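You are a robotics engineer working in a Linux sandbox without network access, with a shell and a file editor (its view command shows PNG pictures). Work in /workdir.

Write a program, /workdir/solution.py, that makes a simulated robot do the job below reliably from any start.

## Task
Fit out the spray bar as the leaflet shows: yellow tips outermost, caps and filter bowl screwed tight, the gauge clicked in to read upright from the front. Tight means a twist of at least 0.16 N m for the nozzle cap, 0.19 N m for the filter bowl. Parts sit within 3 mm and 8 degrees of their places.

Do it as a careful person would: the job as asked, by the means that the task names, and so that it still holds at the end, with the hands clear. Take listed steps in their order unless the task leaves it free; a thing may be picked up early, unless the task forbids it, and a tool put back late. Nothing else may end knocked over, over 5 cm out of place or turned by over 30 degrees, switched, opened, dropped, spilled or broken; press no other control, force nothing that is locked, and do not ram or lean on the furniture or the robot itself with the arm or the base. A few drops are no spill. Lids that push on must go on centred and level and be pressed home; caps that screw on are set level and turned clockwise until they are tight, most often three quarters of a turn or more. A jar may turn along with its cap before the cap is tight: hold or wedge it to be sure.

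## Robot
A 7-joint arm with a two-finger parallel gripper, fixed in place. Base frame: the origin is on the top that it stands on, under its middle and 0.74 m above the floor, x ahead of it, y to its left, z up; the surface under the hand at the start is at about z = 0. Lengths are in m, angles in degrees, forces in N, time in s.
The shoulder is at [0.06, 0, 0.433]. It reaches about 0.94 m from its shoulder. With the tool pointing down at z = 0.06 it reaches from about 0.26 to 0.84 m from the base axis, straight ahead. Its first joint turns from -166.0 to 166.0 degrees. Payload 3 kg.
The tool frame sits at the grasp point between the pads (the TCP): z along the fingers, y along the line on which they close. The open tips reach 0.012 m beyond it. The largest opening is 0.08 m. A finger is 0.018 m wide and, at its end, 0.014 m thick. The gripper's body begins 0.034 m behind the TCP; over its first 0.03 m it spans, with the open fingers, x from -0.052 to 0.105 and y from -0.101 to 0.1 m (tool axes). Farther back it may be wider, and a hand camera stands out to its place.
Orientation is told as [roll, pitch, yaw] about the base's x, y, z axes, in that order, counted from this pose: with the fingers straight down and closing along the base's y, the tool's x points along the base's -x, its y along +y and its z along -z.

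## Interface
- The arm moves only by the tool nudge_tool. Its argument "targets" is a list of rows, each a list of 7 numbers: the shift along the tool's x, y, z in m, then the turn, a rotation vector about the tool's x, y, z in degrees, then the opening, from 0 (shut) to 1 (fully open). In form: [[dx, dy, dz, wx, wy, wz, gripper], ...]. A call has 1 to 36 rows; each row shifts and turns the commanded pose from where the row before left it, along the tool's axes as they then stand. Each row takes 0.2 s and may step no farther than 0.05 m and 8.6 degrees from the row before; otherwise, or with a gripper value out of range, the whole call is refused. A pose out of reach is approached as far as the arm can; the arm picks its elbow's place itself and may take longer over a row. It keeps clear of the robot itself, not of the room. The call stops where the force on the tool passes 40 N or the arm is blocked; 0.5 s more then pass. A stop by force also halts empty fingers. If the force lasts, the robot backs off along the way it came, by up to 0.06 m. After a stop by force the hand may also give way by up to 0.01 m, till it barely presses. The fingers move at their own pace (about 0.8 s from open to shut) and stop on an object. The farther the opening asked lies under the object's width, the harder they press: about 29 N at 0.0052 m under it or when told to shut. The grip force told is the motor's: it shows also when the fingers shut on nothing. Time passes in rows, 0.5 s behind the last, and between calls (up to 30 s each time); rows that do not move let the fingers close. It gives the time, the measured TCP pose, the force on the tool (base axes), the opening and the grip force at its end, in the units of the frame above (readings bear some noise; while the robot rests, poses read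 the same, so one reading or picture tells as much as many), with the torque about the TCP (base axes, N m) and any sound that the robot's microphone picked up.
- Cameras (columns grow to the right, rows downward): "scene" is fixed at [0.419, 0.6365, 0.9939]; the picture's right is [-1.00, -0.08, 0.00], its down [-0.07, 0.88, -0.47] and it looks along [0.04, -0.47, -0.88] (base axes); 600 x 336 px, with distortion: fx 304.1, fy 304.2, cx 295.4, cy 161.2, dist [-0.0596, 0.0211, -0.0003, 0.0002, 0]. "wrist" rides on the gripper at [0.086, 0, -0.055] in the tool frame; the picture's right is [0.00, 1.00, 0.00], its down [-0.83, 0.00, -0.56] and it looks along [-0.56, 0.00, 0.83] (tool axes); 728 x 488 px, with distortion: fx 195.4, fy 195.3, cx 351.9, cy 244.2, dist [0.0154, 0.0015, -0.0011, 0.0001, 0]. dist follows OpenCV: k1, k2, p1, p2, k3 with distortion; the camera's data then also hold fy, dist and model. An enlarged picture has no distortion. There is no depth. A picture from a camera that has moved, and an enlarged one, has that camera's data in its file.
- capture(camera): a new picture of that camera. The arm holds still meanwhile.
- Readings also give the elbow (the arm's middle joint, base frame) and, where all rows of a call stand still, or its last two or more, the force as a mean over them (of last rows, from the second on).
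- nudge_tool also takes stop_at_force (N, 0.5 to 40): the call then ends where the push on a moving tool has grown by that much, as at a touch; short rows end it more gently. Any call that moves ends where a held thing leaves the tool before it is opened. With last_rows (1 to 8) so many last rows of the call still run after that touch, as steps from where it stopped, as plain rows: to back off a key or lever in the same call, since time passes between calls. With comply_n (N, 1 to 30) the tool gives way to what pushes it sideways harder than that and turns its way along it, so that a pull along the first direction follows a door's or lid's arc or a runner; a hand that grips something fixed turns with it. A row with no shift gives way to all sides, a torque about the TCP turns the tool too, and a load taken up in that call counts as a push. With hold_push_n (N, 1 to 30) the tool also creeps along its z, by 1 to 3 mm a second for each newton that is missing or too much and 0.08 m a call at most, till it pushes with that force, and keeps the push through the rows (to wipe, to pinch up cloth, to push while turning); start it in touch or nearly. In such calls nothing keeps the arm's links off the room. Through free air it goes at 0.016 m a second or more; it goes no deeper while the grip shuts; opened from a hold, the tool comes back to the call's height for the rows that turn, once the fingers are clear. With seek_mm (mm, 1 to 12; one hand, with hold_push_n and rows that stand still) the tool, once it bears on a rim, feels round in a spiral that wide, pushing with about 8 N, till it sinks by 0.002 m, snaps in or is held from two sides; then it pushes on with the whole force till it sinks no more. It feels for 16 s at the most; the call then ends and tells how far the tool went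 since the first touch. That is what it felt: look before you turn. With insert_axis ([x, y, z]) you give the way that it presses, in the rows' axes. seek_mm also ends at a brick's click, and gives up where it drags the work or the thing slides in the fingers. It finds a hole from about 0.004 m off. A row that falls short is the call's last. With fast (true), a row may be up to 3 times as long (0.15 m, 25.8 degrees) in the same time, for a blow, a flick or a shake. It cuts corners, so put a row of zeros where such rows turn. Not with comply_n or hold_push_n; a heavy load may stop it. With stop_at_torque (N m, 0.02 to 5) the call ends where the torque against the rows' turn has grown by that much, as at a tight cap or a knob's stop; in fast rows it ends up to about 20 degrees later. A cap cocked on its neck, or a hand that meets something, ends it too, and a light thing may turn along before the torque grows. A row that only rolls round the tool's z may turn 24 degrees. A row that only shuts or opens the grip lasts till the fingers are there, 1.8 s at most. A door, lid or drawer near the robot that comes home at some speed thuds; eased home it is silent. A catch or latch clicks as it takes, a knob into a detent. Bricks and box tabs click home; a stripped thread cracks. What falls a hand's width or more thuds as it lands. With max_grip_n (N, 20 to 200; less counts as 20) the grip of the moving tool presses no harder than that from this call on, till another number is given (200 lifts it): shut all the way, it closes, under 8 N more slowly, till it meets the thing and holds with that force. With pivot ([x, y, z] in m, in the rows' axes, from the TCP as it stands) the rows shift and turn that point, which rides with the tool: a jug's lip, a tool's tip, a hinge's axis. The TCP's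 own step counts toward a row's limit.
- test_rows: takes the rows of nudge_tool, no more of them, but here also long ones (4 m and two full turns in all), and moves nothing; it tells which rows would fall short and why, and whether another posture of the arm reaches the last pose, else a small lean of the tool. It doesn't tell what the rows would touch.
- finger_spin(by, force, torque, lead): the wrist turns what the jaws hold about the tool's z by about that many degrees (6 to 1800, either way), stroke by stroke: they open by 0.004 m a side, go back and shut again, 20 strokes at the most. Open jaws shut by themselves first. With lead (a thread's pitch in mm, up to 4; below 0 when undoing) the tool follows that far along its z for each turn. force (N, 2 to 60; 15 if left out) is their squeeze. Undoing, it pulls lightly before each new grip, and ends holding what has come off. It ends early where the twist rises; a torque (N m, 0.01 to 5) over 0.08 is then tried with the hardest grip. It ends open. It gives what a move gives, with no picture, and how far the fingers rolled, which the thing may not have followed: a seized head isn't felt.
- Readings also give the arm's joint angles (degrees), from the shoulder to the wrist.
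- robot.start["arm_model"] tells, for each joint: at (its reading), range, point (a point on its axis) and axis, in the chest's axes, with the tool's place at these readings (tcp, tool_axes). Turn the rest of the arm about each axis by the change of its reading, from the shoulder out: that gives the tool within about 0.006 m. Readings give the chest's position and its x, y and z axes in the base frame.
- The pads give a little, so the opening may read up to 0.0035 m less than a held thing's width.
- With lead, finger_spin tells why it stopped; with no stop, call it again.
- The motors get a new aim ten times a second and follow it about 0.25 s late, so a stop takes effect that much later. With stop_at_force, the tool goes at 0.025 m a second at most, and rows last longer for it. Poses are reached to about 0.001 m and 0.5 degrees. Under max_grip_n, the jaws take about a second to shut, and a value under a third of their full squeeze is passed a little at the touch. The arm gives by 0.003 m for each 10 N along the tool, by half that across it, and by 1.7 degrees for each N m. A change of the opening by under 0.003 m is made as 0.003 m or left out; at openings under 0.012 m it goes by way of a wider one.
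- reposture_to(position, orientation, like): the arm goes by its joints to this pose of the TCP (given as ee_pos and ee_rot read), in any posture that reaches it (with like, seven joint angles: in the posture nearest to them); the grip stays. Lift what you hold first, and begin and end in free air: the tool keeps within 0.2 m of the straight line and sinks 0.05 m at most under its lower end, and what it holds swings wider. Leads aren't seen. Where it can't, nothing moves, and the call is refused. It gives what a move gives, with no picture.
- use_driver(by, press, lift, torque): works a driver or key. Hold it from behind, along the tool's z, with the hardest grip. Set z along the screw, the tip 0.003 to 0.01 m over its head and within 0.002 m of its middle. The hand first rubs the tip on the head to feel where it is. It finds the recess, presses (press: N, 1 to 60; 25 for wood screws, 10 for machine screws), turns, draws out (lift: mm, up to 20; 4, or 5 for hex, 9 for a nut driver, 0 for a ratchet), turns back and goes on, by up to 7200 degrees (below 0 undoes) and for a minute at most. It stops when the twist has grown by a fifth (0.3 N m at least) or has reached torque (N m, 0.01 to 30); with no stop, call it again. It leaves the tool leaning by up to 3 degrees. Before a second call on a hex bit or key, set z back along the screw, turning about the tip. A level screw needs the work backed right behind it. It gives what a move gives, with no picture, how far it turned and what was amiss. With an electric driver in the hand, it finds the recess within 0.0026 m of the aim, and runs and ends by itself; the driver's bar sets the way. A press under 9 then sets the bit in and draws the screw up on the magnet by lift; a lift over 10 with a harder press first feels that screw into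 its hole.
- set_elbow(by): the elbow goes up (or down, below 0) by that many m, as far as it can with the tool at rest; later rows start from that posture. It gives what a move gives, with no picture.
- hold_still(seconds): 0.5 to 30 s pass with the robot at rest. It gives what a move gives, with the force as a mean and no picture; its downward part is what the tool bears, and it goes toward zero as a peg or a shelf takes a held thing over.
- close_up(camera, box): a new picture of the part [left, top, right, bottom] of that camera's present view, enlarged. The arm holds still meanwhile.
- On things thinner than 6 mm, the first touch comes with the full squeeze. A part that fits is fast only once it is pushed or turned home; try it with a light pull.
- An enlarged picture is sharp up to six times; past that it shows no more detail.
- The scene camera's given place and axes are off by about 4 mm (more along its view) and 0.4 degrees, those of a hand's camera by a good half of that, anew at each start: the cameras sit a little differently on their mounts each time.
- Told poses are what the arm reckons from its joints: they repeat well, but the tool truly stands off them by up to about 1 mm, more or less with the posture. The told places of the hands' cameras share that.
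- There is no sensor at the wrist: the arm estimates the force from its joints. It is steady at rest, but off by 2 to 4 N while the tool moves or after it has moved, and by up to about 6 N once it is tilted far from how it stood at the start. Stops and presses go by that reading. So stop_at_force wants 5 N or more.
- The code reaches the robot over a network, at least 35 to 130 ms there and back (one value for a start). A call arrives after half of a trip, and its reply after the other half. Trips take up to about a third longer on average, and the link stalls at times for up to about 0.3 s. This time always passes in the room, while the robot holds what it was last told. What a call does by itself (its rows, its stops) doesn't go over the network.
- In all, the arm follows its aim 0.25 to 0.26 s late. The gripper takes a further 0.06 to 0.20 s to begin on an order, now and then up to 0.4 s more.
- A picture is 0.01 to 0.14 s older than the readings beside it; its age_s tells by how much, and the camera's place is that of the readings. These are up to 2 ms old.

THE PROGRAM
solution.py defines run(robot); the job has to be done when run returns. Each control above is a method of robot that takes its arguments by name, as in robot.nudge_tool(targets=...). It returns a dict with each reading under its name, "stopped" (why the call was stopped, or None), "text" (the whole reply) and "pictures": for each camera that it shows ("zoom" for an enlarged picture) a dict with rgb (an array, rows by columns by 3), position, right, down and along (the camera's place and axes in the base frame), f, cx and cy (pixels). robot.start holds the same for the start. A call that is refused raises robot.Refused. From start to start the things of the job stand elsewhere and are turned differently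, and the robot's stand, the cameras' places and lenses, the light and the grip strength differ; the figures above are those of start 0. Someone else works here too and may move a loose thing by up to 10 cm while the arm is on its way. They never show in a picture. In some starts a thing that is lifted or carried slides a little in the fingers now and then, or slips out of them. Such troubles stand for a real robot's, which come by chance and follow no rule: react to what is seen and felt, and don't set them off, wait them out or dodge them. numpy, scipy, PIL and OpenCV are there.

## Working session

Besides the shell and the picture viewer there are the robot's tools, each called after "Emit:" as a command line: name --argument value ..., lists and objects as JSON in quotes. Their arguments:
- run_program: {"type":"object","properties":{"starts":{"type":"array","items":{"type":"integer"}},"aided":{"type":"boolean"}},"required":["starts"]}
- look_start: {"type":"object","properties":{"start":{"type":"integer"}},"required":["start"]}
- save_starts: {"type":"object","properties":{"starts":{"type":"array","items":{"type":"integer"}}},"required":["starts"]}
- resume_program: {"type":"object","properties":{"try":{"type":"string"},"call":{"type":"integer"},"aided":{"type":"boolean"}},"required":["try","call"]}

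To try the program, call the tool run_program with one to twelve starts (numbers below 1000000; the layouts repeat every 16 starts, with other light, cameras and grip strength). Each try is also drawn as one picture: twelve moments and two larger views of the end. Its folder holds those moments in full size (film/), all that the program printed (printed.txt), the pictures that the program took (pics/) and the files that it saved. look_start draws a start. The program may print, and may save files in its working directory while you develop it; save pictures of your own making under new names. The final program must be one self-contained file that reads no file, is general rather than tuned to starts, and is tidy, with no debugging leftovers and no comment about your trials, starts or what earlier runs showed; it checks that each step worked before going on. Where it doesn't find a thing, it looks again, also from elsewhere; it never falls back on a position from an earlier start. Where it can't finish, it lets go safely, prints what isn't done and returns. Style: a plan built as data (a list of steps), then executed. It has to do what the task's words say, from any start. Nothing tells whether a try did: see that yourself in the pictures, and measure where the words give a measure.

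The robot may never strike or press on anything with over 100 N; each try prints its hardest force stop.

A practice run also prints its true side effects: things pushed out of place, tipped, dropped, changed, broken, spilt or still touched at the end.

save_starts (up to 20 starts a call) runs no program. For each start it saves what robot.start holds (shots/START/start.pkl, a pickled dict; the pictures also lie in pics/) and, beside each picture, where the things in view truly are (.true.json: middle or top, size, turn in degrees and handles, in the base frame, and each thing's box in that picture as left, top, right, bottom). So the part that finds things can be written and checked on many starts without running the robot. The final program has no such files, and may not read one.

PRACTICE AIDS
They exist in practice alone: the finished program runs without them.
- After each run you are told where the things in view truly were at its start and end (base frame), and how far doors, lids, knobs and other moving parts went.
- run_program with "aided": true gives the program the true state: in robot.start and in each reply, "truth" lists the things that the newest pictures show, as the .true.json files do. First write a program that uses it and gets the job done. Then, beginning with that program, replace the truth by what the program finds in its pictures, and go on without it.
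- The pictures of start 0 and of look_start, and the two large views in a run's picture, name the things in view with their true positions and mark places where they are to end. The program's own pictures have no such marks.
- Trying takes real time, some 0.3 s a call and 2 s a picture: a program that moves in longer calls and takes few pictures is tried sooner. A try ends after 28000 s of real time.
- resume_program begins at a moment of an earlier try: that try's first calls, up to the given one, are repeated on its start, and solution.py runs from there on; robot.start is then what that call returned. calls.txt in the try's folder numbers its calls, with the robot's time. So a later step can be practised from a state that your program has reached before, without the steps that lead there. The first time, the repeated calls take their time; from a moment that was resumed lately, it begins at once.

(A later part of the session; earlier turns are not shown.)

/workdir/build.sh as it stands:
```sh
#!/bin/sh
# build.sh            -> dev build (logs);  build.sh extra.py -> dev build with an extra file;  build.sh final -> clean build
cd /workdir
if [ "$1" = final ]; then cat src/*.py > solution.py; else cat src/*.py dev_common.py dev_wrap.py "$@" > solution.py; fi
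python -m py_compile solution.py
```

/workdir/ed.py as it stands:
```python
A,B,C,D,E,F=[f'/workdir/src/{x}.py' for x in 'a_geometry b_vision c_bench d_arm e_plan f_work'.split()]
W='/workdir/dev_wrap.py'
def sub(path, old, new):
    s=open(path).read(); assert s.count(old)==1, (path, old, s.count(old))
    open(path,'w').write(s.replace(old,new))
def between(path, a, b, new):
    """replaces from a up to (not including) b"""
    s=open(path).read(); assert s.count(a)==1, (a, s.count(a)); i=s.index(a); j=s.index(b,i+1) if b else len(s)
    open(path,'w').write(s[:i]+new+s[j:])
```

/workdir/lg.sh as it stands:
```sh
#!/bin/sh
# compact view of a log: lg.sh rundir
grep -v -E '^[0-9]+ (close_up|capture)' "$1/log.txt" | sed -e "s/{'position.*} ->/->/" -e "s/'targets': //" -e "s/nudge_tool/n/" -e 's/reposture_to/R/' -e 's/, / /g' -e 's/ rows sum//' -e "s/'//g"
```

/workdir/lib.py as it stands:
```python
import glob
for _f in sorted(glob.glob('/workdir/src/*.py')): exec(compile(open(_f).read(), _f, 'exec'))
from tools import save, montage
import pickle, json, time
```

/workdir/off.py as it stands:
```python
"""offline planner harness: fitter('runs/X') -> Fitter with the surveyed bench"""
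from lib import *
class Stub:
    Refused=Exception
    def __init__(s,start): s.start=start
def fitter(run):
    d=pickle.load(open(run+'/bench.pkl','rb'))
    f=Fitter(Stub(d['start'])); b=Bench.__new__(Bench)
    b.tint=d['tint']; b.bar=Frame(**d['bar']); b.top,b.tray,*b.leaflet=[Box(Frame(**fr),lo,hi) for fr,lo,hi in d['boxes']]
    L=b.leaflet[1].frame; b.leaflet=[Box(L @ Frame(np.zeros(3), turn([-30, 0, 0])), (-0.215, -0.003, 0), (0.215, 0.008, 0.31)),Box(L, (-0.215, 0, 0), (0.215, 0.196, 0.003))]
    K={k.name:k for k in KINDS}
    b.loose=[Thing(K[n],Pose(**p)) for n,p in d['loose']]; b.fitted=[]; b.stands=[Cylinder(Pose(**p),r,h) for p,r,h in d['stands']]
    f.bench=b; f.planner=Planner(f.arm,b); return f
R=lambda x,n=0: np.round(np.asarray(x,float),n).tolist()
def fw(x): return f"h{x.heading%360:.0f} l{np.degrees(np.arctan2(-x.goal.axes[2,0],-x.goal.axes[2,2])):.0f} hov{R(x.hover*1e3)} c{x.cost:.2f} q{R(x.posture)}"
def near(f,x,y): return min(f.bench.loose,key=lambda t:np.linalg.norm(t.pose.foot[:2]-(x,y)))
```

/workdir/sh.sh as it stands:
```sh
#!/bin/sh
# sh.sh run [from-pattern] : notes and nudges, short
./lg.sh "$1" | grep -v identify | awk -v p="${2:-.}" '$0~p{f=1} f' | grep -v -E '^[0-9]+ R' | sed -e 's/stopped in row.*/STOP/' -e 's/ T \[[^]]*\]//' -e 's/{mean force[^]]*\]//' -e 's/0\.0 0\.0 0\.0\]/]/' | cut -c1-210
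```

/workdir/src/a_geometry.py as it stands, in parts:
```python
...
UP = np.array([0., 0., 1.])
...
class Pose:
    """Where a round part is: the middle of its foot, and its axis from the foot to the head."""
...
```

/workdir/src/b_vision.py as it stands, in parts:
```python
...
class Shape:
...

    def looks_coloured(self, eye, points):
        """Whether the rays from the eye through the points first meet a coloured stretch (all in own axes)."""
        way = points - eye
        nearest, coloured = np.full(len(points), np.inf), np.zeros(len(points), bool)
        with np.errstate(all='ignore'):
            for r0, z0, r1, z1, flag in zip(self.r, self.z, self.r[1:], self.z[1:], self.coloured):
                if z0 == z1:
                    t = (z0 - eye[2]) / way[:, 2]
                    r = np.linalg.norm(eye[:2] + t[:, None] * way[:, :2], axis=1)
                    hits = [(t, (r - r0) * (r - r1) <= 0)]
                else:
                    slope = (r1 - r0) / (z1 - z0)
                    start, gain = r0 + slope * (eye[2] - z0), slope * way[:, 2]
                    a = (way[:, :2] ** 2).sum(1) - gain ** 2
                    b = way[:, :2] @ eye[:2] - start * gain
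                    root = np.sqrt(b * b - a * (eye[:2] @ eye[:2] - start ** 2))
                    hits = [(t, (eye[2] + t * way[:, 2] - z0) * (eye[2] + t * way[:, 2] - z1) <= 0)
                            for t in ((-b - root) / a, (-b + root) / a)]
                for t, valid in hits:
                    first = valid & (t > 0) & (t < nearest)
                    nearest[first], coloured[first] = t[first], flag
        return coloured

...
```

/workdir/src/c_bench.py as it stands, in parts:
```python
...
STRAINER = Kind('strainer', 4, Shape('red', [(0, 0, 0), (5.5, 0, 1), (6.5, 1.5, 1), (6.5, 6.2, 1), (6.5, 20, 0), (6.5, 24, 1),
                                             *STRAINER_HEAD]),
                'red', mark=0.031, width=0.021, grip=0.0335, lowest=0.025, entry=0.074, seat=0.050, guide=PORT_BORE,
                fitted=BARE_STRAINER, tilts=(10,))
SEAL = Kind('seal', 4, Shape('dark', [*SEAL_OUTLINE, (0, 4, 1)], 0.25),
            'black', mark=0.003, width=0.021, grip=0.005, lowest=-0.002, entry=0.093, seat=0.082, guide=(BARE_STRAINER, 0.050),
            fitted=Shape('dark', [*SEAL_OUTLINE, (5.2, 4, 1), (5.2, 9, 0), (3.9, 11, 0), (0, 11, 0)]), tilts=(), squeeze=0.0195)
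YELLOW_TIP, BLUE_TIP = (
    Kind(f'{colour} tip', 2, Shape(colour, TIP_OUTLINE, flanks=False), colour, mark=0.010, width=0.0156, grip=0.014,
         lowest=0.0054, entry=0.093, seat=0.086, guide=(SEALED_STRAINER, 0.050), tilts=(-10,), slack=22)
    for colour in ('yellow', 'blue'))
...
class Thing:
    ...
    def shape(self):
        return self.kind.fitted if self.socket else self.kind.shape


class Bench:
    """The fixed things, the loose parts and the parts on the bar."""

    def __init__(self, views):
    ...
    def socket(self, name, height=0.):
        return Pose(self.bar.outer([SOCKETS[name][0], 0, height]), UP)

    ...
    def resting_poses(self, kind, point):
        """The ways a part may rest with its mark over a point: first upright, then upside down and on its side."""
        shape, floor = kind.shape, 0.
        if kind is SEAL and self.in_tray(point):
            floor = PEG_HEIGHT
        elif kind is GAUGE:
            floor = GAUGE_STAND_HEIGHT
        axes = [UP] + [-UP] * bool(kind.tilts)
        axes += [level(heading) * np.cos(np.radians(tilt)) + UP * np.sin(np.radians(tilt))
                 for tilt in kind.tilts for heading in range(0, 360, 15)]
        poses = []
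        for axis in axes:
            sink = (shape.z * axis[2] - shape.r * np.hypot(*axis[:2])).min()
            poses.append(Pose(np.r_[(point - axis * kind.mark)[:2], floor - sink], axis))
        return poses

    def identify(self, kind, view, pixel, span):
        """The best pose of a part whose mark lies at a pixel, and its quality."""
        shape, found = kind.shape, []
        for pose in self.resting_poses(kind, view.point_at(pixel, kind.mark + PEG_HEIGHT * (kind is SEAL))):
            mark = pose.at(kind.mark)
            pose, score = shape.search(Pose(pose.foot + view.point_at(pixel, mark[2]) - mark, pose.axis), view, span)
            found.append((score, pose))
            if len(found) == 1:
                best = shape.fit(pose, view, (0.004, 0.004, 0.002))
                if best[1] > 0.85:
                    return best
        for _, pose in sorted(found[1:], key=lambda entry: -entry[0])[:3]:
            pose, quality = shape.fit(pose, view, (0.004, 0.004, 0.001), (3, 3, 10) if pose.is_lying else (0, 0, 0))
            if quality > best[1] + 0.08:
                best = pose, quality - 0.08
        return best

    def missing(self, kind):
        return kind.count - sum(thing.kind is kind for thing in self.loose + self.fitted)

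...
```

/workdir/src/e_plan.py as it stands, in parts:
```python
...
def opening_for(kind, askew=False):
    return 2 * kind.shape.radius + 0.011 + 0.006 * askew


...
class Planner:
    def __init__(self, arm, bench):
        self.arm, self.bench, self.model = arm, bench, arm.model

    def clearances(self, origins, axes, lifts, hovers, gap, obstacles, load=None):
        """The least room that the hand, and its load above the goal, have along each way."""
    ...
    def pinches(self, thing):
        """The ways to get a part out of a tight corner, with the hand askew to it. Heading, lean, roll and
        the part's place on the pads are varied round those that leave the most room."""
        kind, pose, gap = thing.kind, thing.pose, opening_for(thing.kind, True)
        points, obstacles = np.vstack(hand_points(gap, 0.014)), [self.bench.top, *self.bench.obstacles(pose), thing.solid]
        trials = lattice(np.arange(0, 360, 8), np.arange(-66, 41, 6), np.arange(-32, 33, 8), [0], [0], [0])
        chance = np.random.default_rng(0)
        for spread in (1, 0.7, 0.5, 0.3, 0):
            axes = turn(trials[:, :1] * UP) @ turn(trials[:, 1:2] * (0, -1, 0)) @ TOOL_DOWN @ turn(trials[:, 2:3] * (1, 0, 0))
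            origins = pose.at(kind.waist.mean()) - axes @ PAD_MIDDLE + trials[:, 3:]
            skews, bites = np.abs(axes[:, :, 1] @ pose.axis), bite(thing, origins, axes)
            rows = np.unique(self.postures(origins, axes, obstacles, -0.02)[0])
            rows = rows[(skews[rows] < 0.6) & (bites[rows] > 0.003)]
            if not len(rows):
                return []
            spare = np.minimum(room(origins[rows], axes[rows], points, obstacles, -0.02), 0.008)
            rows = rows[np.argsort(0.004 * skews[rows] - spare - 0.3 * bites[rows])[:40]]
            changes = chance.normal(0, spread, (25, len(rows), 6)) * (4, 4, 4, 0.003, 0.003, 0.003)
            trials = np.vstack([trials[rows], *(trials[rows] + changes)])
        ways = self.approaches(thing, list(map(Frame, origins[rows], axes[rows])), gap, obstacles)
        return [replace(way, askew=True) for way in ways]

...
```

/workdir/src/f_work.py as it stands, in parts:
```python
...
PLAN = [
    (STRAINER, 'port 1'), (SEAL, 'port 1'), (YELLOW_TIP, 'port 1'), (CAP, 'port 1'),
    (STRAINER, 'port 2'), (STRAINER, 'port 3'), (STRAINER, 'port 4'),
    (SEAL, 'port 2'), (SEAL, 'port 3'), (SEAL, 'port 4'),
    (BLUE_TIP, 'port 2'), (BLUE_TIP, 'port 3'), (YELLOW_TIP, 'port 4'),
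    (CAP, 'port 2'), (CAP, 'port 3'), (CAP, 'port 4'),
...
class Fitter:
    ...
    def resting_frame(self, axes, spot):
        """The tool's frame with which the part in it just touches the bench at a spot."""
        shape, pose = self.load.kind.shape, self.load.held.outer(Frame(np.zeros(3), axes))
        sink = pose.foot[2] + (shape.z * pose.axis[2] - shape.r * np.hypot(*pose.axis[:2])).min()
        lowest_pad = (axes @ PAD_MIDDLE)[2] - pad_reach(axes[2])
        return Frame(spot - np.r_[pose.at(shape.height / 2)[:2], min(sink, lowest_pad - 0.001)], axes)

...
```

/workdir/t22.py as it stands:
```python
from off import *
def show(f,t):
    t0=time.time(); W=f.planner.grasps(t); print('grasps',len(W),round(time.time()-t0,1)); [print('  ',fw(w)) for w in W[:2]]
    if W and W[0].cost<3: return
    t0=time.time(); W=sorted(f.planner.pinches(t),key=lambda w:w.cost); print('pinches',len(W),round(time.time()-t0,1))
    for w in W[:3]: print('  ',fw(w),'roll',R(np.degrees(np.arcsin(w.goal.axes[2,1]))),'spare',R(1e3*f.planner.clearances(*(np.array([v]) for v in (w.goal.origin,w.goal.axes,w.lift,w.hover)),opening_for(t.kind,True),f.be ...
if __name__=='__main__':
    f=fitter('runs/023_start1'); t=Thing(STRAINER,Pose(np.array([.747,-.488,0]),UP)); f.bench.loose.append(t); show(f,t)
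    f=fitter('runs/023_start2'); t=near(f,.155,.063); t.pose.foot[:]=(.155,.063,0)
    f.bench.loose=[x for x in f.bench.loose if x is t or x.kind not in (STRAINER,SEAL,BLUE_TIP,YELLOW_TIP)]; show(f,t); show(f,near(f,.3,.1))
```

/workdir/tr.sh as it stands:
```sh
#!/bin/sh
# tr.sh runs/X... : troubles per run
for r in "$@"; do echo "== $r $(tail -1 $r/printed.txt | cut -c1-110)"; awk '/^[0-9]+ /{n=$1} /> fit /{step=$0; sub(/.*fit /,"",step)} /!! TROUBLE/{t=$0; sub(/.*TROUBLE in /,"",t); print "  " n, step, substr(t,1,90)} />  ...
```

Emit:
run_program --starts '[1,2]' --aided true

```text
start 1: the program ran to its end; ended at 1635 s after 917 calls; force stops 0; side effects: none; picture: runs/028_start1/film.png
truly, at the start (base frame, m): nozzle strainer middle [0.747, -0.488, 0.022], turned -161.0 degrees; nozzle seal middle [0.787, -0.284, 0.017], turned 180.0 degrees; yellow spray tip middle [0.146, -0.166, 0.011], turned -109.0 degrees; nozzle strainer middle [0.733, -0.197, 0.022], turned -104.0 degrees; nozzle seal middle [0.742, -0.284, 0.017], turned 180.0 degrees; blue spray tip middle [-0.067, -0.384, 0.011], turned -167.0 degrees; nozzle strainer middle [0.565, -0.183, 0.022], turned -172.0 degrees; nozzle seal middle [0.697, -0.284, 0.017], turned 180.0 degrees; blue spray tip middle [0.123, -0.223, 0.011], turned -152.0 degrees; nozzle strainer middle [0.321, -0.205, 0.022], turned 72.0 degrees; nozzle seal middle [0.652, -0.284, 0.017], turned 180.0 degrees; yellow spray tip middle [0.093, -0.4, 0.011], turned 179.0 degrees; filter element middle [0.602, -0.348, 0.028], turned -172.0 degrees; nozzle cap middle [0.178, -0.47, 0.014], turned -168.0 degrees; nozzle cap middle [-0.008, -0.317, 0.014], turned 74.0 degrees; nozzle cap middle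 [0.105, -0.325, 0.014], turned -168.0 degrees
truly, at the end (base frame, m): yellow spray tip middle [0.267, -0.3, 0.097], turned -99.0 degrees; blue spray tip middle [0.333, -0.299, 0.097], turned -108.0 degrees; blue spray tip middle [0.397, -0.3, 0.097], turned 103.0 degrees; yellow spray tip middle [0.462, -0.3, 0.097], turned -132.0 degrees; filter element middle [0.537, -0.301, 0.072], turned -172.0 degrees; nozzle cap middle [0.463, -0.3, 0.079], turned 117.0 degrees; nozzle cap middle [0.333, -0.3, 0.079], turned 24.0 degrees; nozzle cap middle [0.398, -0.3, 0.079], turned 158.0 degrees; nozzle cap middle [0.268, -0.3, 0.079], turned 160.0 degrees; filter bowl middle [0.537, -0.3, 0.082], turned 144.0 degrees; pressure gauge middle [0.2, -0.3, 0.072], turned -180.0 degrees; leaflet middle [0.467, -0.53, 0.133], turned -173.0 degrees

start 2: the program ran to its end; ended at 1053 s after 651 calls; force stops 1, the hardest at 40 N; side effects: none; picture: runs/028_start2/film.png
truly, at the start (base frame, m): nozzle strainer middle [0.431, 0.41, 0.022], turned 102.0 degrees; yellow spray tip middle [0.155, 0.063, 0.011], turned -98.0 degrees; nozzle strainer middle [0.391, 0.467, 0.022], turned -6.0 degrees; blue spray tip middle [0.144, -0.17, 0.011], turned -87.0 degrees; nozzle strainer middle [0.202, 0.737, 0.022], turned 171.0 degrees; blue spray tip middle [0.387, 0.111, 0.011], turned -71.0 degrees; nozzle strainer middle [0.222, 0.278, 0.022], turned 155.0 degrees; yellow spray tip middle [0.26, -0.07, 0.011], turned -80.0 degrees; filter element middle [0.396, 0.303, 0.028], turned -81.0 degrees; nozzle cap middle [0.461, -0.003, 0.014], turned -86.0 degrees; nozzle cap middle [0.209, -0.103, 0.014], turned -92.0 degrees; nozzle cap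 middle [0.337, 0.02, 0.014], turned -60.0 degrees; nozzle cap middle [0.345, -0.087, 0.014], turned -72.0 degrees; filter bowl middle [0.193, 0.517, 0.023], turned -121.0 degrees; pressure gauge middle [0.19, 0.125, 0.031], turned -90.0 degrees
truly, at the end (base frame, m): nozzle strainer middle [0.3, 0.297, 0.072], turned 131.0 degrees; nozzle seal middle [0.3, 0.168, 0.084], turned -124.0 degrees; yellow spray tip middle [0.155, 0.063, 0.011], turned -98.0 degrees; nozzle strainer middle [0.3, 0.233, 0.072], turned -16.0 degrees; nozzle seal middle [0.3, 0.233, 0.084], turned -121.0 degrees; blue spray tip middle [0.3, 0.233, 0.097], turned -27.0 degrees; nozzle strainer middle [0.3, 0.167, 0.072], turned 130.0 degrees; blue spray tip middle [0.3, 0.297, 0.097], turned -42.0 degrees; yellow spray tip middle [0.3, 0.363, 0.097], turned -21.0 degrees; filter element middle [0.396, 0.303, 0.028], turned -81.0 degrees; nozzle cap middle [0.461, -0.003, 0.014], turned -86.0 degrees; nozzle cap middle [0.209, -0.103, 0.014], turned -92.0 degrees; nozzle cap middle [0.3, 0.363, 0.08], turned 49.0 degrees; nozzle cap middle [0.345, -0.087, 0.014], turned -72.0 degrees; filter bowl middle [0.193, 0.517, 0.023], turned -121.0 degrees; pressure gauge middle [0.19, 0.125, 0.031], turned -90.0 degrees
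Stopped because the hand has no way to the yellow tip. Not done: yellow tip on port 4, cap on port 2, cap on port 3, cap on port 4, filter element on neck, filter bowl on neck, gauge on coupler
```

```bash
cd /workdir && ./tr.sh runs/028_start*; ./sh.sh runs/028_start1 "> fit .strainer port 4" | head -42 | grep -E "#|g 0.0"; ./sh.sh runs/028_start2 "> fit .yellow tip port 4" | head -30; grep -m1 "passed its limit" runs/028_start2/log.txt | cut -c1-250
```

```text
== runs/028_start1 
  337 (strainer port 4) set_down
  510 DROP in reposture_to
  510 (blue tip port 2) put the arm did not arrive (the held thing left the tool; the commanded pose is now the me
  510 DROP in !!
  600 (yellow tip port 4) set_down
  799 (filter bowl neck) set_down
     x2
== runs/028_start2 Stopped because the hand has no way to the yellow tip. Not done: yellow tip on port 4, cap on port 2, cap on p
  510 (yellow tip port 4) choose the hand has no way to the yellow tip
     x16
  # > fit (strainer port 4)
  # > search (strainer)
  # choose (strainer port 4) -> (strainerP[747.7 -491.0 -2.0] Way(ASKEW at [748.9 -486.6 31.3] h185 l-12 hov[-21.0 43.0 74.0] c8.21 q[-17.0 68.0 -22.0 76.0 -12.0 12.0 -198.0])) 16.1s
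  # > take (strainerP[747.7 -491.0 -2.0] Way(ASKEW at [748.9 -486.6 31.3] h185 l-12 hov[-21.0 43.0 74.0] c8.21 q[-17.0 68.0 -22.0 76.0 -12.0 12.0 -198.0]))
  # notice 1 2 1 2 3 1 1 1
  # locate SredP[747.7 -491.0 -2.0]->(P[745.4 -489.2 -1.4] 0.885) TRUE strainer d[1.6 1.2 1.9] tilt 0 yaw -161.0
  # locate SredP[745.4 -489.2 -1.4]->(P[745.1 -489.2 -1.2] 0.87) TRUE strainer d[1.9 1.2 1.7] tilt 0 yaw -161.0
334 n {1 [0.0 0.0 0.0 ] g 0.0} -> 467.6 [0.7466 -0.4845 0.0322] [32.8 10.3 -169.0] F [0.3 -1.8 4.4] gap 0.0205 42.2   } 
335 n {1 [0.7 2.1 -3.3 ] g 0.0 stop_at_force: 18} -> 468.4 [0.7465 -0.4843 0.035] [32.8 10.3 -169.1] F [0.0 -0.8 0.2] gap 0.0205 41.9    
336 n {1 [0.0 0.0 0.0 ] g 0.0} -> 469.1 [0.7464 -0.4846 0.0351] [32.8 10.3 -169.1] F [0.0 -0.8 0.1] gap 0.0205 42.2   } 
337 n {5 [0.0 0.0 -84.7 ] g 0.0} -> 470.7 [0.7248 -0.4421 0.105] [32.8 10.3 -169.0] F [1.1 -1.3 0.6] gap 0.0205 42.0    
  # measure_load like 0.87 d[-0.5 -2.1 87.6] P[-7.7 -13.5 29.0]ax[0.179 0.533 -0.827] lean -12.2 tilt 0.0 TRUE none
  # way_to_socket (port 4) -> None 
  # > set_down ()
  # > lower (Way(at [695.7 -162.2 32.6] h314 l-12 hov[-18.0 -41.0 72.0] c1.99 q[-53.0 56.0 32.0 99.0 13.0 37.0 -1.0]) [0.7 -0.16 0.0])
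  # measure_load like 0.87 d[-238.6 -173.2 -74.5] P[-7.7 -13.5 29.0]ax[0.179 0.533 -0.827] lean -12.2 tilt 0.0 TRUE none
341 n {8 [-0.0 0.0 79.8 ] g 0.0 stop_at_force: 10} -> 482.5 [0.6955 -0.1618 0.0386] [32.8 10.3 -39.1] F [0.6 -0.5 0.9] gap 0.0205 42.3    
342 n {4 [-1.3 -3.7 5.8 ] g 0.0 stop_at_force: 6} -> 483.9 [0.6955 -0.162 0.0326] [32.8 10.2 -39.1] F [0.8 -0.4 2.2] gap 0.0205 42.4    
  # notice 1 2 1 2 3 1 1 1
  # > search (strainer)
  # choose (strainer port 4) -> (strainerP[701.4 -158.0 -1.1] Way(at [701.4 -158.0 35.9] h350 l-0 hov[0.0 0.0 73.0] c0.01 q[-14.0 47.0 0.0 98.0 -0.0 34.0 -4.0])) 6.6s
  # > take (strainerP[701.4 -158.0 -1.1] Way(at [701.4 -158.0 35.9] h350 l-0 hov[0.0 0.0 73.0] c0.01 q[-14.0 47.0 0.0 98.0 -0.0 34.0 -4.0]))
  # notice 1 2 1 2 3 1 1 1
  # locate SredP[701.4 -158.0 -1.1]->(P[700.6 -158.2 -1.1] 0.857) TRUE strainer d[0.4 0.2 1.6] tilt 0 yaw -32.0
  # locate SredP[700.6 -158.2 -1.1]->(P[701.0 -158.5 -0.9] 0.928) TRUE strainer d[-0.0 0.5 1.4] tilt 0 yaw -32.0
362 n {1 [0.0 0.0 0.0 ] g 0.0} -> 510.4 [0.7005 -0.1584 0.0356] [-0.2 0.1 -10.2] F [-0.7 -0.5 2.7] gap 0.0198 42.2   } 
363 n {1 [0.0 0.0 -4.0 ] g 0.0 stop_at_force: 18} -> 511.1 [0.7006 -0.1582 0.0396] [-0.2 0.1 -10.2] F [-0.2 -1.0 0.8] gap 0.0198 41.9    
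364 n {1 [0.0 0.0 0.0 ] g 0.0} -> 511.9 [0.7005 -0.1582 0.0397] [-0.2 0.1 -10.2] F [-0.1 -0.9 0.8] gap 0.0198 41.6   } 
365 n {4 [0.0 0.0 -69.1 ] g 0.0} -> 513.3 [0.6999 -0.1583 0.1088] [-0.2 0.2 -10.2] F [0.8 -0.3 0.9] gap 0.0198 42.1    
  # measure_load like 0.92 d[-0.2 0.0 -0.1] P[-0.6 0.0 36.5]ax[-0.002 0.0 -1.0] lean 0.1 tilt 0.3 TRUE strainer d[0.0 0.6 1.0] tilt 0 yaw -32.0
  # way_to_socket (port 4) -> Way(at [266.5 -299.1 86.5] h300 l0 hov[3.0 -4.0 40.0] c0.01 q[-55.0 17.0 -0.0 159.0 -0.0 4.0 5.0]) 
  # > fit (yellow tip port 4)
  # > search (yellow tip)
  # > look_at ([0.155 0.063 -0.003] 0.2)
508 n {1 [0.0 0.0 0.0 ] g 80.0} -> 705.6 [0.3601 0.199 0.1994] [-0.2 15.1 33.5] F [-0.1 0.1 -0.1] gap 0.0798 0.0    stops so far: 1 the hardest at 40 N} 
  # notice 0 0 1 0 3 1 1 1
  # !! TROUBLE in choose the hand has no way to the yellow tip
  # > recover ()
511 hold_still {seconds: 2.0} -> 709.5 [0.3601 0.199 0.1994] [-0.2 15.1 33.5] F [-0.4 0.0 -0.1] gap 0.0798 0.1    stops so far: 1 the hardest at 40 N} 
  # > look_at ([0.36 0.199 0.199] 0.22)
513 n {1 [0.0 0.0 0.0 ] g 80.0} -> 711.1 [0.3602 0.1992 0.2197] [-0.2 15.1 33.5] F [0.6 -0.3 -0.3] gap 0.0798 0.1    stops so far: 1 the hardest at 40 N} 
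  # notice 0 0 1 0 3 1 1 1
  # > search (yellow tip)
  # > look_at ([0.155 0.063 -0.003] 0.2)
517 n {1 [0.0 0.0 0.0 ] g 80.0} -> 728.4 [0.3605 0.1994 0.2] [-0.2 15.1 33.5] F [1.1 -1.1 0.1] gap 0.0798 0.1    stops so far: 1 the hardest at 40 N} 
  # notice 0 0 1 0 3 1 1 1
  # !! TROUBLE in choose the hand has no way to the yellow tip
  # > recover ()
520 hold_still {seconds: 2.0} -> 732.2 [0.3605 0.1994 0.1999] [-0.2 15.1 33.5] F [1.0 -1.3 0.1] gap 0.0798 0.1    stops so far: 1 the hardest at 40 N} 
  # > look_at ([0.36 0.199 0.2] 0.22)
522 n {1 [0.0 0.0 0.0 ] g 80.0} -> 734.0 [0.3607 0.1995 0.2201] [-0.2 15.1 33.5] F [0.4 0.5 0.4] gap 0.0798 0.1    stops so far: 1 the hardest at 40 N} 
  # notice 0 0 1 0 3 1 1 1
  # > search (yellow tip)
  # > look_at ([0.155 0.063 -0.003] 0.2)
526 n {1 [0.0 0.0 0.0 ] g 80.0} -> 751.8 [0.3596 0.1988 0.2] [-0.2 15.1 33.5] F [0.4 -0.2 -1.0] gap 0.0798 0.1    stops so far: 1 the hardest at 40 N} 
  # notice 0 0 1 0 3 1 1 1
  # !! TROUBLE in choose the hand has no way to the yellow tip
  # > recover ()
529 hold_still {seconds: 2.0} -> 755.6 [0.3596 0.1988 0.2] [-0.2 15.1 33.5] F [0.4 -0.2 -0.9] gap 0.0798 0.0    stops so far: 1 the hardest at 40 N} 
  # > look_at ([0.36 0.199 0.2] 0.22)
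531 n {1 [0.0 0.0 0.0 ] g 80.0} -> 757.3 [0.3601 0.1991 0.2196] [-0.2 15.1 33.5] F [1.6 1.1 0.9] gap 0.0798 0.1    stops so far: 1 the hardest at 40 N} 
341 nudge_tool {'targets': '6 rows sum [0.0, 0.0, 6.1, 0.0, 0.0, 0.0] g 0.0', 'stop_at_force': 7.0} -> 492.3 [0.3006, 0.1685, 0.0864] [-0.1, 0.0, 39.8] F [-0.1, 2.1, -0.7] T [-0.06, -0.11, 0.01] gap 0.0197 37.1 stopped in row 5: the force on the tool
```

```bash
cd /workdir && grep -h -o "stopped in row [0-9]*: [^(]*" runs/028_start*/log.txt | sed 's/row [0-9]*/row/' | sort | uniq -c | sort -rn | head -20; grep -n -B3 -A2 "passed its limit" runs/028_start2/log.txt | cut -c1-230 | head -8; grep -n "^34[01] \|^ *34[01]" runs/028_start2/calls.txt | cut -c1-300; ./sh.sh runs/028_start1 "> fit .blue tip port 2" | grep "#" | head -48 | cut -c1-190
```

```text
     15 stopped in row: the force on the tool changed by as much as was asked; the commanded pose now lies on the row's line, as far along as the tool got ["stopped in row 6: the force on the tool changed by as much as was asked; the commanded pose now lies on the row's line, as far along as the tool got"] {'stopped in row 6': "the force on the tool changed by as much as was asked; the commanded pose now lies on the row's line, as far along as the tool got"} 
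      7 stopped in row: the force on the tool changed by as much as was asked; the commanded pose now lies on the row's line, as far along as the tool got ["stopped in row 4: the force on the tool changed by as much as was asked; the commanded pose now lies on the row's line, as far along as the tool got"] {'stopped in row 4': "the force on the tool changed by as much as was asked; the commanded pose now lies on the row's line, as far along as the tool got"} 
      4 stopped in row: the force on the tool changed by as much as was asked; the commanded pose now lies on the row's line, as far along as the tool got ["stopped in row 5: the force on the tool changed by as much as was asked; the commanded pose now lies on the row's line, as far along as the tool got"] {'stopped in row 5': "the force on the tool changed by as much as was asked; the commanded pose now lies on the row's line, as far along as the tool got"} 
      2 stopped in row: the force on the tool passed its limit at 40 N 
      1 stopped in row: the force on the tool changed by as much as was asked; the commanded pose now lies on the row's line, as far along as the tool got ["stopped in row 6: the force on the tool changed by as much as was asked; the commanded pose now lies on the row's line, as far along as the tool got"] {'stops so far': '1, the hardest at 40 N', 'stopped in row 6': "the force on the tool changed by as much as was asked; the commanded pose now lies on the row's line, as far along as the tool got"} 
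      1 stopped in row: the force on the tool changed by as much as was asked; the commanded pose now lies on the row's line, as far along as the tool got ["stopped in row 5: the force on the tool changed by as much as was asked; the commanded pose now lies on the row's line, as far along as the tool got"] {'stops so far': '1, the hardest at 40 N', 'stopped in row 5': "the force on the tool changed by as much as was asked; the commanded pose now lies on the row's line, as far along as the tool got"} 
      1 stopped in row: the force on the tool changed by as much as was asked; the commanded pose now lies on the row's line, as far along as the tool got ["stopped in row 4: the force on the tool changed by as much as was asked; the commanded pose now lies on the row's line, as far along as the tool got"] {'stops so far': '1, the hardest at 40 N', 'stopped in row 4': "the force on the tool changed by as much as was asked; the commanded pose now lies on the row's line, as far along as the tool got"} 
      1 stopped in row: the force on the tool changed by as much as was asked; the commanded pose now lies on the row's line, as far along as the tool got ["stopped in row 3: the force on the tool changed by as much as was asked; the commanded pose now lies on the row's line, as far along as the tool got"] {'stops so far': '1, the hardest at 40 N', 'stopped in row 3': "the force on the tool changed by as much as was asked; the commanded pose now lies on the row's line, as far along as the tool got"} 
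      1 stopped in row: the force on the tool changed by as much as was asked; the commanded pose now lies on the row's line, as far along as the tool got ["stopped in row 2: the force on the tool changed by as much as was asked; the commanded pose now lies on the row's line, as far along as the tool got"] {'stops so far': '1, the hardest at 40 N', 'stopped in row 2': "the force on the tool changed by as much as was asked; the commanded pose now lies on the row's line, as far along as the tool got"} 
      1 stopped in row: the force on the tool changed by as much as was asked; the commanded pose now lies on the row's line, as far along as the tool got ["stopped in row 10: the force on the tool changed by as much as was asked; the commanded pose now lies on the row's line, as far along as the tool got"] {'heard': 'snap', 'stopped in row 10': "the force on the tool changed by as much as was asked; the commanded pose now lies on the row's line, as far along as the tool got"} 
381-  # locate SdarkP[300.5, 168.6, 73.5]->(P[299.9, 168.1, 73.5] 1) TRUE none
382-339 nudge_tool {'targets': '2 rows sum [5.8, -0.0, 12.0, 0.0, 0.0, 0.0] g 0.0'} -> 488.4 [0.2999, 0.1685, 0.1144] [-0.1, 0.0, 39.8] F [0.2, 0.7, 0.3] T [-0.23, -0.1, 0.2] gap 0.0197 36.9    
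383-340 nudge_tool {'targets': '9 rows sum [0.0, 0.0, 25.0, 0.0, 0.0, 0.0] g 0.0', 'stop_at_force': 7.0} -> 490.7 [0.3003, 0.1687, 0.0894] [-0.1, -0.1, 39.8] F [2.7, 1.6, 0.2] T [0.01, -0.13, 0.21] gap 0.0197 37.1    
384:341 nudge_tool {'targets': '6 rows sum [0.0, 0.0, 6.1, 0.0, 0.0, 0.0] g 0.0', 'stop_at_force': 7.0} -> 492.3 [0.3006, 0.1685, 0.0864] [-0.1, 0.0, 39.8] F [-0.1, 2.1, -0.7] T [-0.06, -0.11, 0.01] gap 0.0197 37.1 stopped in row 
385-  # seat (F[300.1, 168.2, 86.4] h40.0) -> True 
386-342 nudge_tool {'targets': '1 rows sum [0.0, 0.0, 0.0, 0.0, 0.0, 0.0] g 32.0'} -> 493.2 [0.3006, 0.1685, 0.0863] [-0.1, 0.0, 39.8] F [-0.5, 1.5, -0.6] T [-0.06, -0.13, 0.08] gap 0.0317 0.0   {'mean force': [-0.41, 1.55, -0.69]
340:340 490.7 s nudge_tool
341:341 492.3 s nudge_tool
  # > fit (blue tip port 2)
  # > search (blue tip)
  # choose (blue tip port 2) -> (blue tipP[121.3 -222.0 -0.6] Way(at [121.2 -222.5 18.2] h80 l10 hov[-2.0 -12.0 73.0] c1.04 q[-105.0 23.0 9.0 166.0 -63.0 3.0 -113.0])) 5.3s
  # > take (blue tipP[121.3 -222.0 -0.6] Way(at [121.2 -222.5 18.2] h80 l10 hov[-2.0 -12.0 73.0] c1.04 q[-105.0 23.0 9.0 166.0 -63.0 3.0 -113.0]))
  # notice 0 0 1 2 3 1 1 1
  # locate SblueP[121.3 -222.0 -0.6]->(P[122.8 -221.6 -0.6] 1) TRUE tip d[0.2 -1.4 0.6] tilt 0 yaw -152.0
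  # locate SblueP[122.8 -221.6 -0.6]->(P[122.8 -220.4 -0.6] 0.934) TRUE tip d[0.2 -2.6 0.6] tilt 0 yaw -152.0
  # measure_load like 0.89 d[0.6 0.5 0.0] P[1.5 -0.0 18.8]ax[-0.172 -0.0 -0.985] lean 9.9 tilt 0.2 TRUE tip d[-0.8 -2.5 0.6] tilt 0 yaw -152.0
  # way_to_socket (port 2) -> Way(at [395.5 -298.7 104.8] h320 l10 hov[0.0 0.0 23.0] c0.01 q[-43.0 24.0 1.0 150.0 0.0 -4.0 -2.0]) 
  # > put (port 2 Way(at [395.5 -298.7 104.8] h320 l10 hov[0.0 0.0 23.0] c0.01 q[-43.0 24.0 1.0 150.0 0.0 -4.0 -2.0]))
  # !! TROUBLE in put the arm did not arrive (the held thing left the tool; the commanded pose is now the measured one)
  # > recover ()
  # > look_at ([0.252 -0.353 0.135] 0.22)
  # notice 0 0 1 2 3 1 1 1
  # > search (blue tip)
  # choose (blue tip port 2) -> (blue tipP[206.1 -390.6 -0.5] Way(at [206.3 -391.1 18.3] h290 l-10 hov[0.0 0.0 72.0] c0.00 q[-70.0 28.0 0.0 142.0 0.0 20.0 0.0])) 5.7s
  # > take (blue tipP[206.1 -390.6 -0.5] Way(at [206.3 -391.1 18.3] h290 l-10 hov[0.0 0.0 72.0] c0.00 q[-70.0 28.0 0.0 142.0 0.0 20.0 0.0]))
  # notice 0 0 1 2 3 1 1 1
  # locate SblueP[206.1 -390.6 -0.5]->(P[206.7 -390.1 0.0] 1) TRUE tip d[0.3 0.1 -0.0] tilt 0 yaw 93.0
  # locate SblueP[206.7 -390.1 0.0]->(P[207.1 -391.0 -0.5] 1) TRUE tip d[-0.1 1.0 0.5] tilt 0 yaw 93.0
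  # measure_load like 1.00 d[-0.1 -0.0 0.4] P[-2.5 0.0 18.7]ax[0.174 0.0 -0.985] lean -10.0 tilt 0.1 TRUE tip d[0.3 0.7 0.5] tilt 0 yaw 94.0
  # way_to_socket (port 2) -> Way(at [397.2 -300.5 104.9] h300 l-10 hov[5.0 -9.0 23.0] c0.08 q[-47.0 25.0 4.0 136.0 2.0 28.0 15.0]) 
  # > put (port 2 Way(at [397.2 -300.5 104.9] h300 l-10 hov[5.0 -9.0 23.0] c0.08 q[-47.0 25.0 4.0 136.0 2.0 28.0 15.0]))
  # measure_load like 1.00 d[-0.0 -0.2 0.2] P[-2.5 0.0 18.7]ax[0.174 0.0 -0.985] lean -10.0 tilt 0.2 TRUE tip d[-0.0 1.1 -0.1] tilt 0 yaw 104.0
  # locate SredP[396.8 -299.8 50.0]->(P[397.1 -300.3 49.6] 0.887) TRUE strainer d[-0.1 0.3 0.9] tilt 0 yaw 84.0
  # seat (F[397.5 -300.9 104.9] h300.0) -> True 
  # locate SblueP[397.1 -300.3 86.0]->(P[396.7 -299.7 86.7] 1) TRUE tip d[0.3 -0.3 -0.7] tilt 0 yaw 104.0
  # > fit (blue tip port 3)
  # > search (blue tip)
  # choose (blue tip port 3) -> (blue tipP[-71.0 -384.3 -1.7] Way(at [-71.0 -384.3 15.7] h250 l-0 hov[0.0 0.0 74.0] c0.00 q[-109.0 27.0 0.0 150.0 -0.0 3.0 1.0])) 6.2s
  # > take (blue tipP[-71.0 -384.3 -1.7] Way(at [-71.0 -384.3 15.7] h250 l-0 hov[0.0 0.0 74.0] c0.00 q[-109.0 27.0 0.0 150.0 -0.0 3.0 1.0]))
  # notice 0 0 1 1 3 1 1 1
  # locate SblueP[-71.0 -384.3 -1.7]->(P[-67.0 -384.2 -0.3] 1) TRUE tip d[-0.0 0.2 0.3] tilt 0 yaw -167.0
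  # locate SblueP[-67.0 -384.2 -0.3]->(P[-66.9 -385.1 -0.6] 1) TRUE tip d[-0.1 1.1 0.6] tilt 0 yaw -167.0
  # measure_load like 1.00 d[-0.6 0.2 0.3] P[-0.7 0.0 17.9]ax[-0.003 -0.0 -1.0] lean 0.2 tilt 0.1 TRUE tip d[-0.1 0.6 0.0] tilt 0 yaw -167.0
  # way_to_socket (port 3) -> Way(at [331.3 -299.2 103.9] h310 l0 hov[3.0 -4.0 23.0] c0.01 q[-48.0 20.0 -0.0 152.0 -0.0 8.0 2.0]) 
  # > put (port 3 Way(at [331.3 -299.2 103.9] h310 l0 hov[3.0 -4.0 23.0] c0.01 q[-48.0 20.0 -0.0 152.0 -0.0 8.0 2.0]))
  # measure_load like 1.00 d[-0.3 -0.1 -0.0] P[-0.7 0.0 17.9]ax[-0.003 -0.0 -1.0] lean 0.2 tilt 0.1 TRUE tip d[-0.1 0.4 1.3] tilt 0 yaw -107.0
  # locate SredP[331.8 -299.7 50.0]->(P[333.0 -299.9 49.3] 0.907) TRUE strainer d[0.0 -0.1 1.2] tilt 0 yaw -134.0
  # seat (F[332.5 -299.4 103.9] h310.0) -> True 
  # locate SblueP[333.0 -299.9 86.0]->(P[332.1 -299.0 86.1]ax[-0.002 0.005 1.0] 1) TRUE tip d[0.9 -0.1 -0.1] tilt 0 yaw -107.0
  # > fit (yellow tip port 4)
  # > search (yellow tip)
  # choose (yellow tip port 4) -> (yellow tipP[143.8 -165.2 -1.4] Way(ASKEW at [148.0 -167.8 23.3] h137 l27 hov[24.0 -26.0 73.0] c1.50 q[-64.0 18.0 3.0 165.0 -17.0 25.0 -180.0])) 19.9s
  # > take (yellow tipP[143.8 -165.2 -1.4] Way(ASKEW at [148.0 -167.8 23.3] h137 l27 hov[24.0 -26.0 73.0] c1.50 q[-64.0 18.0 3.0 165.0 -17.0 25.0 -180.0]))
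  # notice 0 0 1 0 3 1 1 1
  # locate SyellowP[143.8 -165.2 -1.4]->(P[143.0 -164.6 -2.1] 1) TRUE tip d[3.0 -1.4 2.1] tilt 0 yaw -109.0
  # locate SyellowP[143.0 -164.6 -2.1]->(P[140.9 -162.2 -1.7] 0.887) TRUE tip d[5.1 -3.8 1.7] tilt 0 yaw -109.0
```

```bash
cd /workdir && cat > t24.py <<'E'
from off import *
from t22 import show
for run in ('023','027','028'):
    f=fitter(f'runs/{run}_start2'); t=near(f,.155,.063); print(t.pose.foot, near(f,.19,.125).pose.foot); t.pose.foot[2]=0
    f.bench.loose=[x for x in f.bench.loose if x is t or x.kind not in (STRAINER,SEAL,BLUE_TIP,YELLOW_TIP)]
    f.bench.loose.remove(near(f,.337,.02)); f.bench.fitted=[Thing(k,f.bench.socket(s,k.seat),s) for k,s in PLAN[:12]]
    show(f,t)
E
python t24.py
```

```text
[ 0.15461107  0.06319923 -0.00242874] [0.19025597 0.1256787  0.00681567]
grasps 0 0.1
pinches 3 11.0
   h339 l-55 hov[88.0, -47.0, 72.0] c2.40 q[-28.0, 30.0, 15.0, 153.0, 9.0, 52.0, -4.0] roll 10.0 spare [2.1] bite [3.9] [-5.5, -3.6, 11.1]
   h337 l-53 hov[80.0, -49.0, 72.0] c2.51 q[-33.0, 29.0, 18.0, 156.0, 9.0, 49.0, -5.0] roll 12.0 spare [1.8] bite [5.0] [-6.6, -4.7, 10.1]
   h339 l-52 hov[80.0, -41.0, 72.0] c2.58 q[-26.0, 28.0, 16.0, 156.0, 10.0, 48.0, -2.0] roll 8.0 spare [1.6] bite [4.0] [-4.6, -3.0, 11.4]
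[ 0.1548362   0.06251065 -0.00270334] [0.19055524 0.12529742 0.00700675]
grasps 0 0.1
pinches 6 10.8
   h338 l-56 hov[91.0, -50.0, 72.0] c2.35 q[-41.0, 33.0, 24.0, 152.0, -0.0, 53.0, 4.0] roll 10.0 spare [2.2] bite [4.0] [-6.6, -3.6, 11.0]
   h337 l-55 hov[84.0, -50.0, 72.0] c2.41 q[-31.0, 30.0, 17.0, 154.0, 9.0, 51.0, -5.0] roll 11.0 spare [2.0] bite [4.5] [-7.7, -3.0, 10.5]
   h337 l-55 hov[84.0, -50.0, 72.0] c2.42 q[-31.0, 30.0, 16.0, 154.0, 9.0, 51.0, -5.0] roll 11.0 spare [2.0] bite [3.7] [-6.7, -1.5, 11.3]
[ 0.15469422  0.06275516 -0.00272297] [0.190482   0.12540185 0.00678993]
grasps 0 0.1
pinches 17 10.8
   h336 l-56 hov[89.0, -55.0, 72.0] c1.96 q[-33.0, 31.0, 17.0, 152.0, 8.0, 53.0, -5.0] roll 12.0 spare [3.2] bite [3.6] [-7.8, -4.6, 11.2]
   h337 l-56 hov[89.0, -52.0, 72.0] c2.17 q[-31.0, 31.0, 16.0, 152.0, 8.0, 53.0, -5.0] roll 12.0 spare [2.6] bite [3.3] [-7.0, -5.2, 11.6]
   h339 l-55 hov[89.0, -47.0, 72.0] c2.21 q[-40.0, 32.0, 24.0, 153.0, 0.0, 52.0, 3.0] roll 10.0 spare [2.7] bite [3.0] [-5.4, -2.7, 12.0]
```

```bash
cd /workdir && python - <<'E'
from ed import *
sub(E,"""        self.arm, self.bench, self.model = arm, bench, arm.model
""","""        self.arm, self.bench, self.model = arm, bench, arm.model
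        self.chance = np.random.default_rng(0)
""")
sub(E,"""        chance = np.random.default_rng(0)
        for spread in (1, 0.7, 0.5, 0.3, 0):""","""        for spread in (1, 0.8, 0.6, 0.45, 0.3, 0.2, 0):""")
sub(E,"changes = chance.normal","changes = self.chance.normal")
sub(E,"""        kind, pose, gap = thing.kind, thing.pose, opening_for(thing.kind, True)
""","""        thing.settle()
        kind, pose, gap = thing.kind, thing.pose, opening_for(thing.kind, True)
""")
sub(E,"- spare - 0.3 * bites[rows])","- spare - 0.2 * bites[rows])")
sub(C,"""        return self.kind.fitted if self.socket else self.kind.shape
""","""        return self.kind.fitted if self.socket else self.kind.shape

    def settle(self):
        \"\"\"Raises a pose that was measured as sunk into the bench.\"\"\"
        self.pose = Pose(self.pose.foot - UP * min(self.kind.shape.lowest_point(self.pose), 0), self.pose.axis)
""")
sub(B,"""    def looks_coloured(self""","""    def lowest_point(self, pose):
        return pose.foot[2] + (self.z * pose.axis[2] - self.r * np.hypot(*pose.axis[:2])).min()

    def looks_coloured(self""")
between(C,"        poses = []\n        for axis in axes:","    def identify",'''        poses = [Pose(point - axis * kind.mark, axis) for axis in axes]
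        return [Pose(pose.foot + UP * (floor - kind.shape.lowest_point(pose)), pose.axis) for pose in poses]

''')
sub(C,"        shape, floor = kind.shape, 0.\n","        floor = 0.\n")
sub(F,"""        sink = pose.foot[2] + (shape.z * pose.axis[2] - shape.r * np.hypot(*pose.axis[:2])).min()
""","")
sub(F,"min(sink, lowest_pad - 0.001)","min(shape.lowest_point(pose), lowest_pad - 0.001)")
E
python t24.py; cat > x_tip.py <<'E'
_survey = Fitter.survey
def _s(self):
    _survey(self)
    b = self.bench
    b.loose = [t for t in b.loose if not (t.kind is YELLOW_TIP and np.hypot(*t.pose.foot[:2]) > .2)]
    b.missing = lambda kind: 0 if kind is YELLOW_TIP and any(t.kind is kind for t in b.loose) else Bench.missing(b, kind)
Fitter.survey = _s
PLAN[:] = PLAN[:3]
E
./build.sh x_tip.py
```

```text
[ 0.15461107  0.06319923 -0.00242874] [0.19025597 0.1256787  0.00681567]
grasps 0 0.1
pinches 2 13.4
   h338 l-55 hov[89.0, -48.0, 72.0] c2.51 q[-42.0, 33.0, 25.0, 153.0, -1.0, 52.0, 4.0] roll 10.0 spare [1.8] bite [3.1] [-6.8, -3.0, 11.9]
   h337 l-56 hov[90.0, -53.0, 72.0] c2.57 q[-31.0, 31.0, 16.0, 152.0, 8.0, 53.0, -4.0] roll 11.0 spare [1.7] bite [3.6] [-7.7, -3.1, 11.3]
[ 0.1548362   0.06251065 -0.00270334] [0.19055524 0.12529742 0.00700675]
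grasps 0 0.1
pinches 0 13.4
[ 0.15469422  0.06275516 -0.00272297] [0.190482   0.12540185 0.00678993]
grasps 0 0.1
pinches 0 13.3
```

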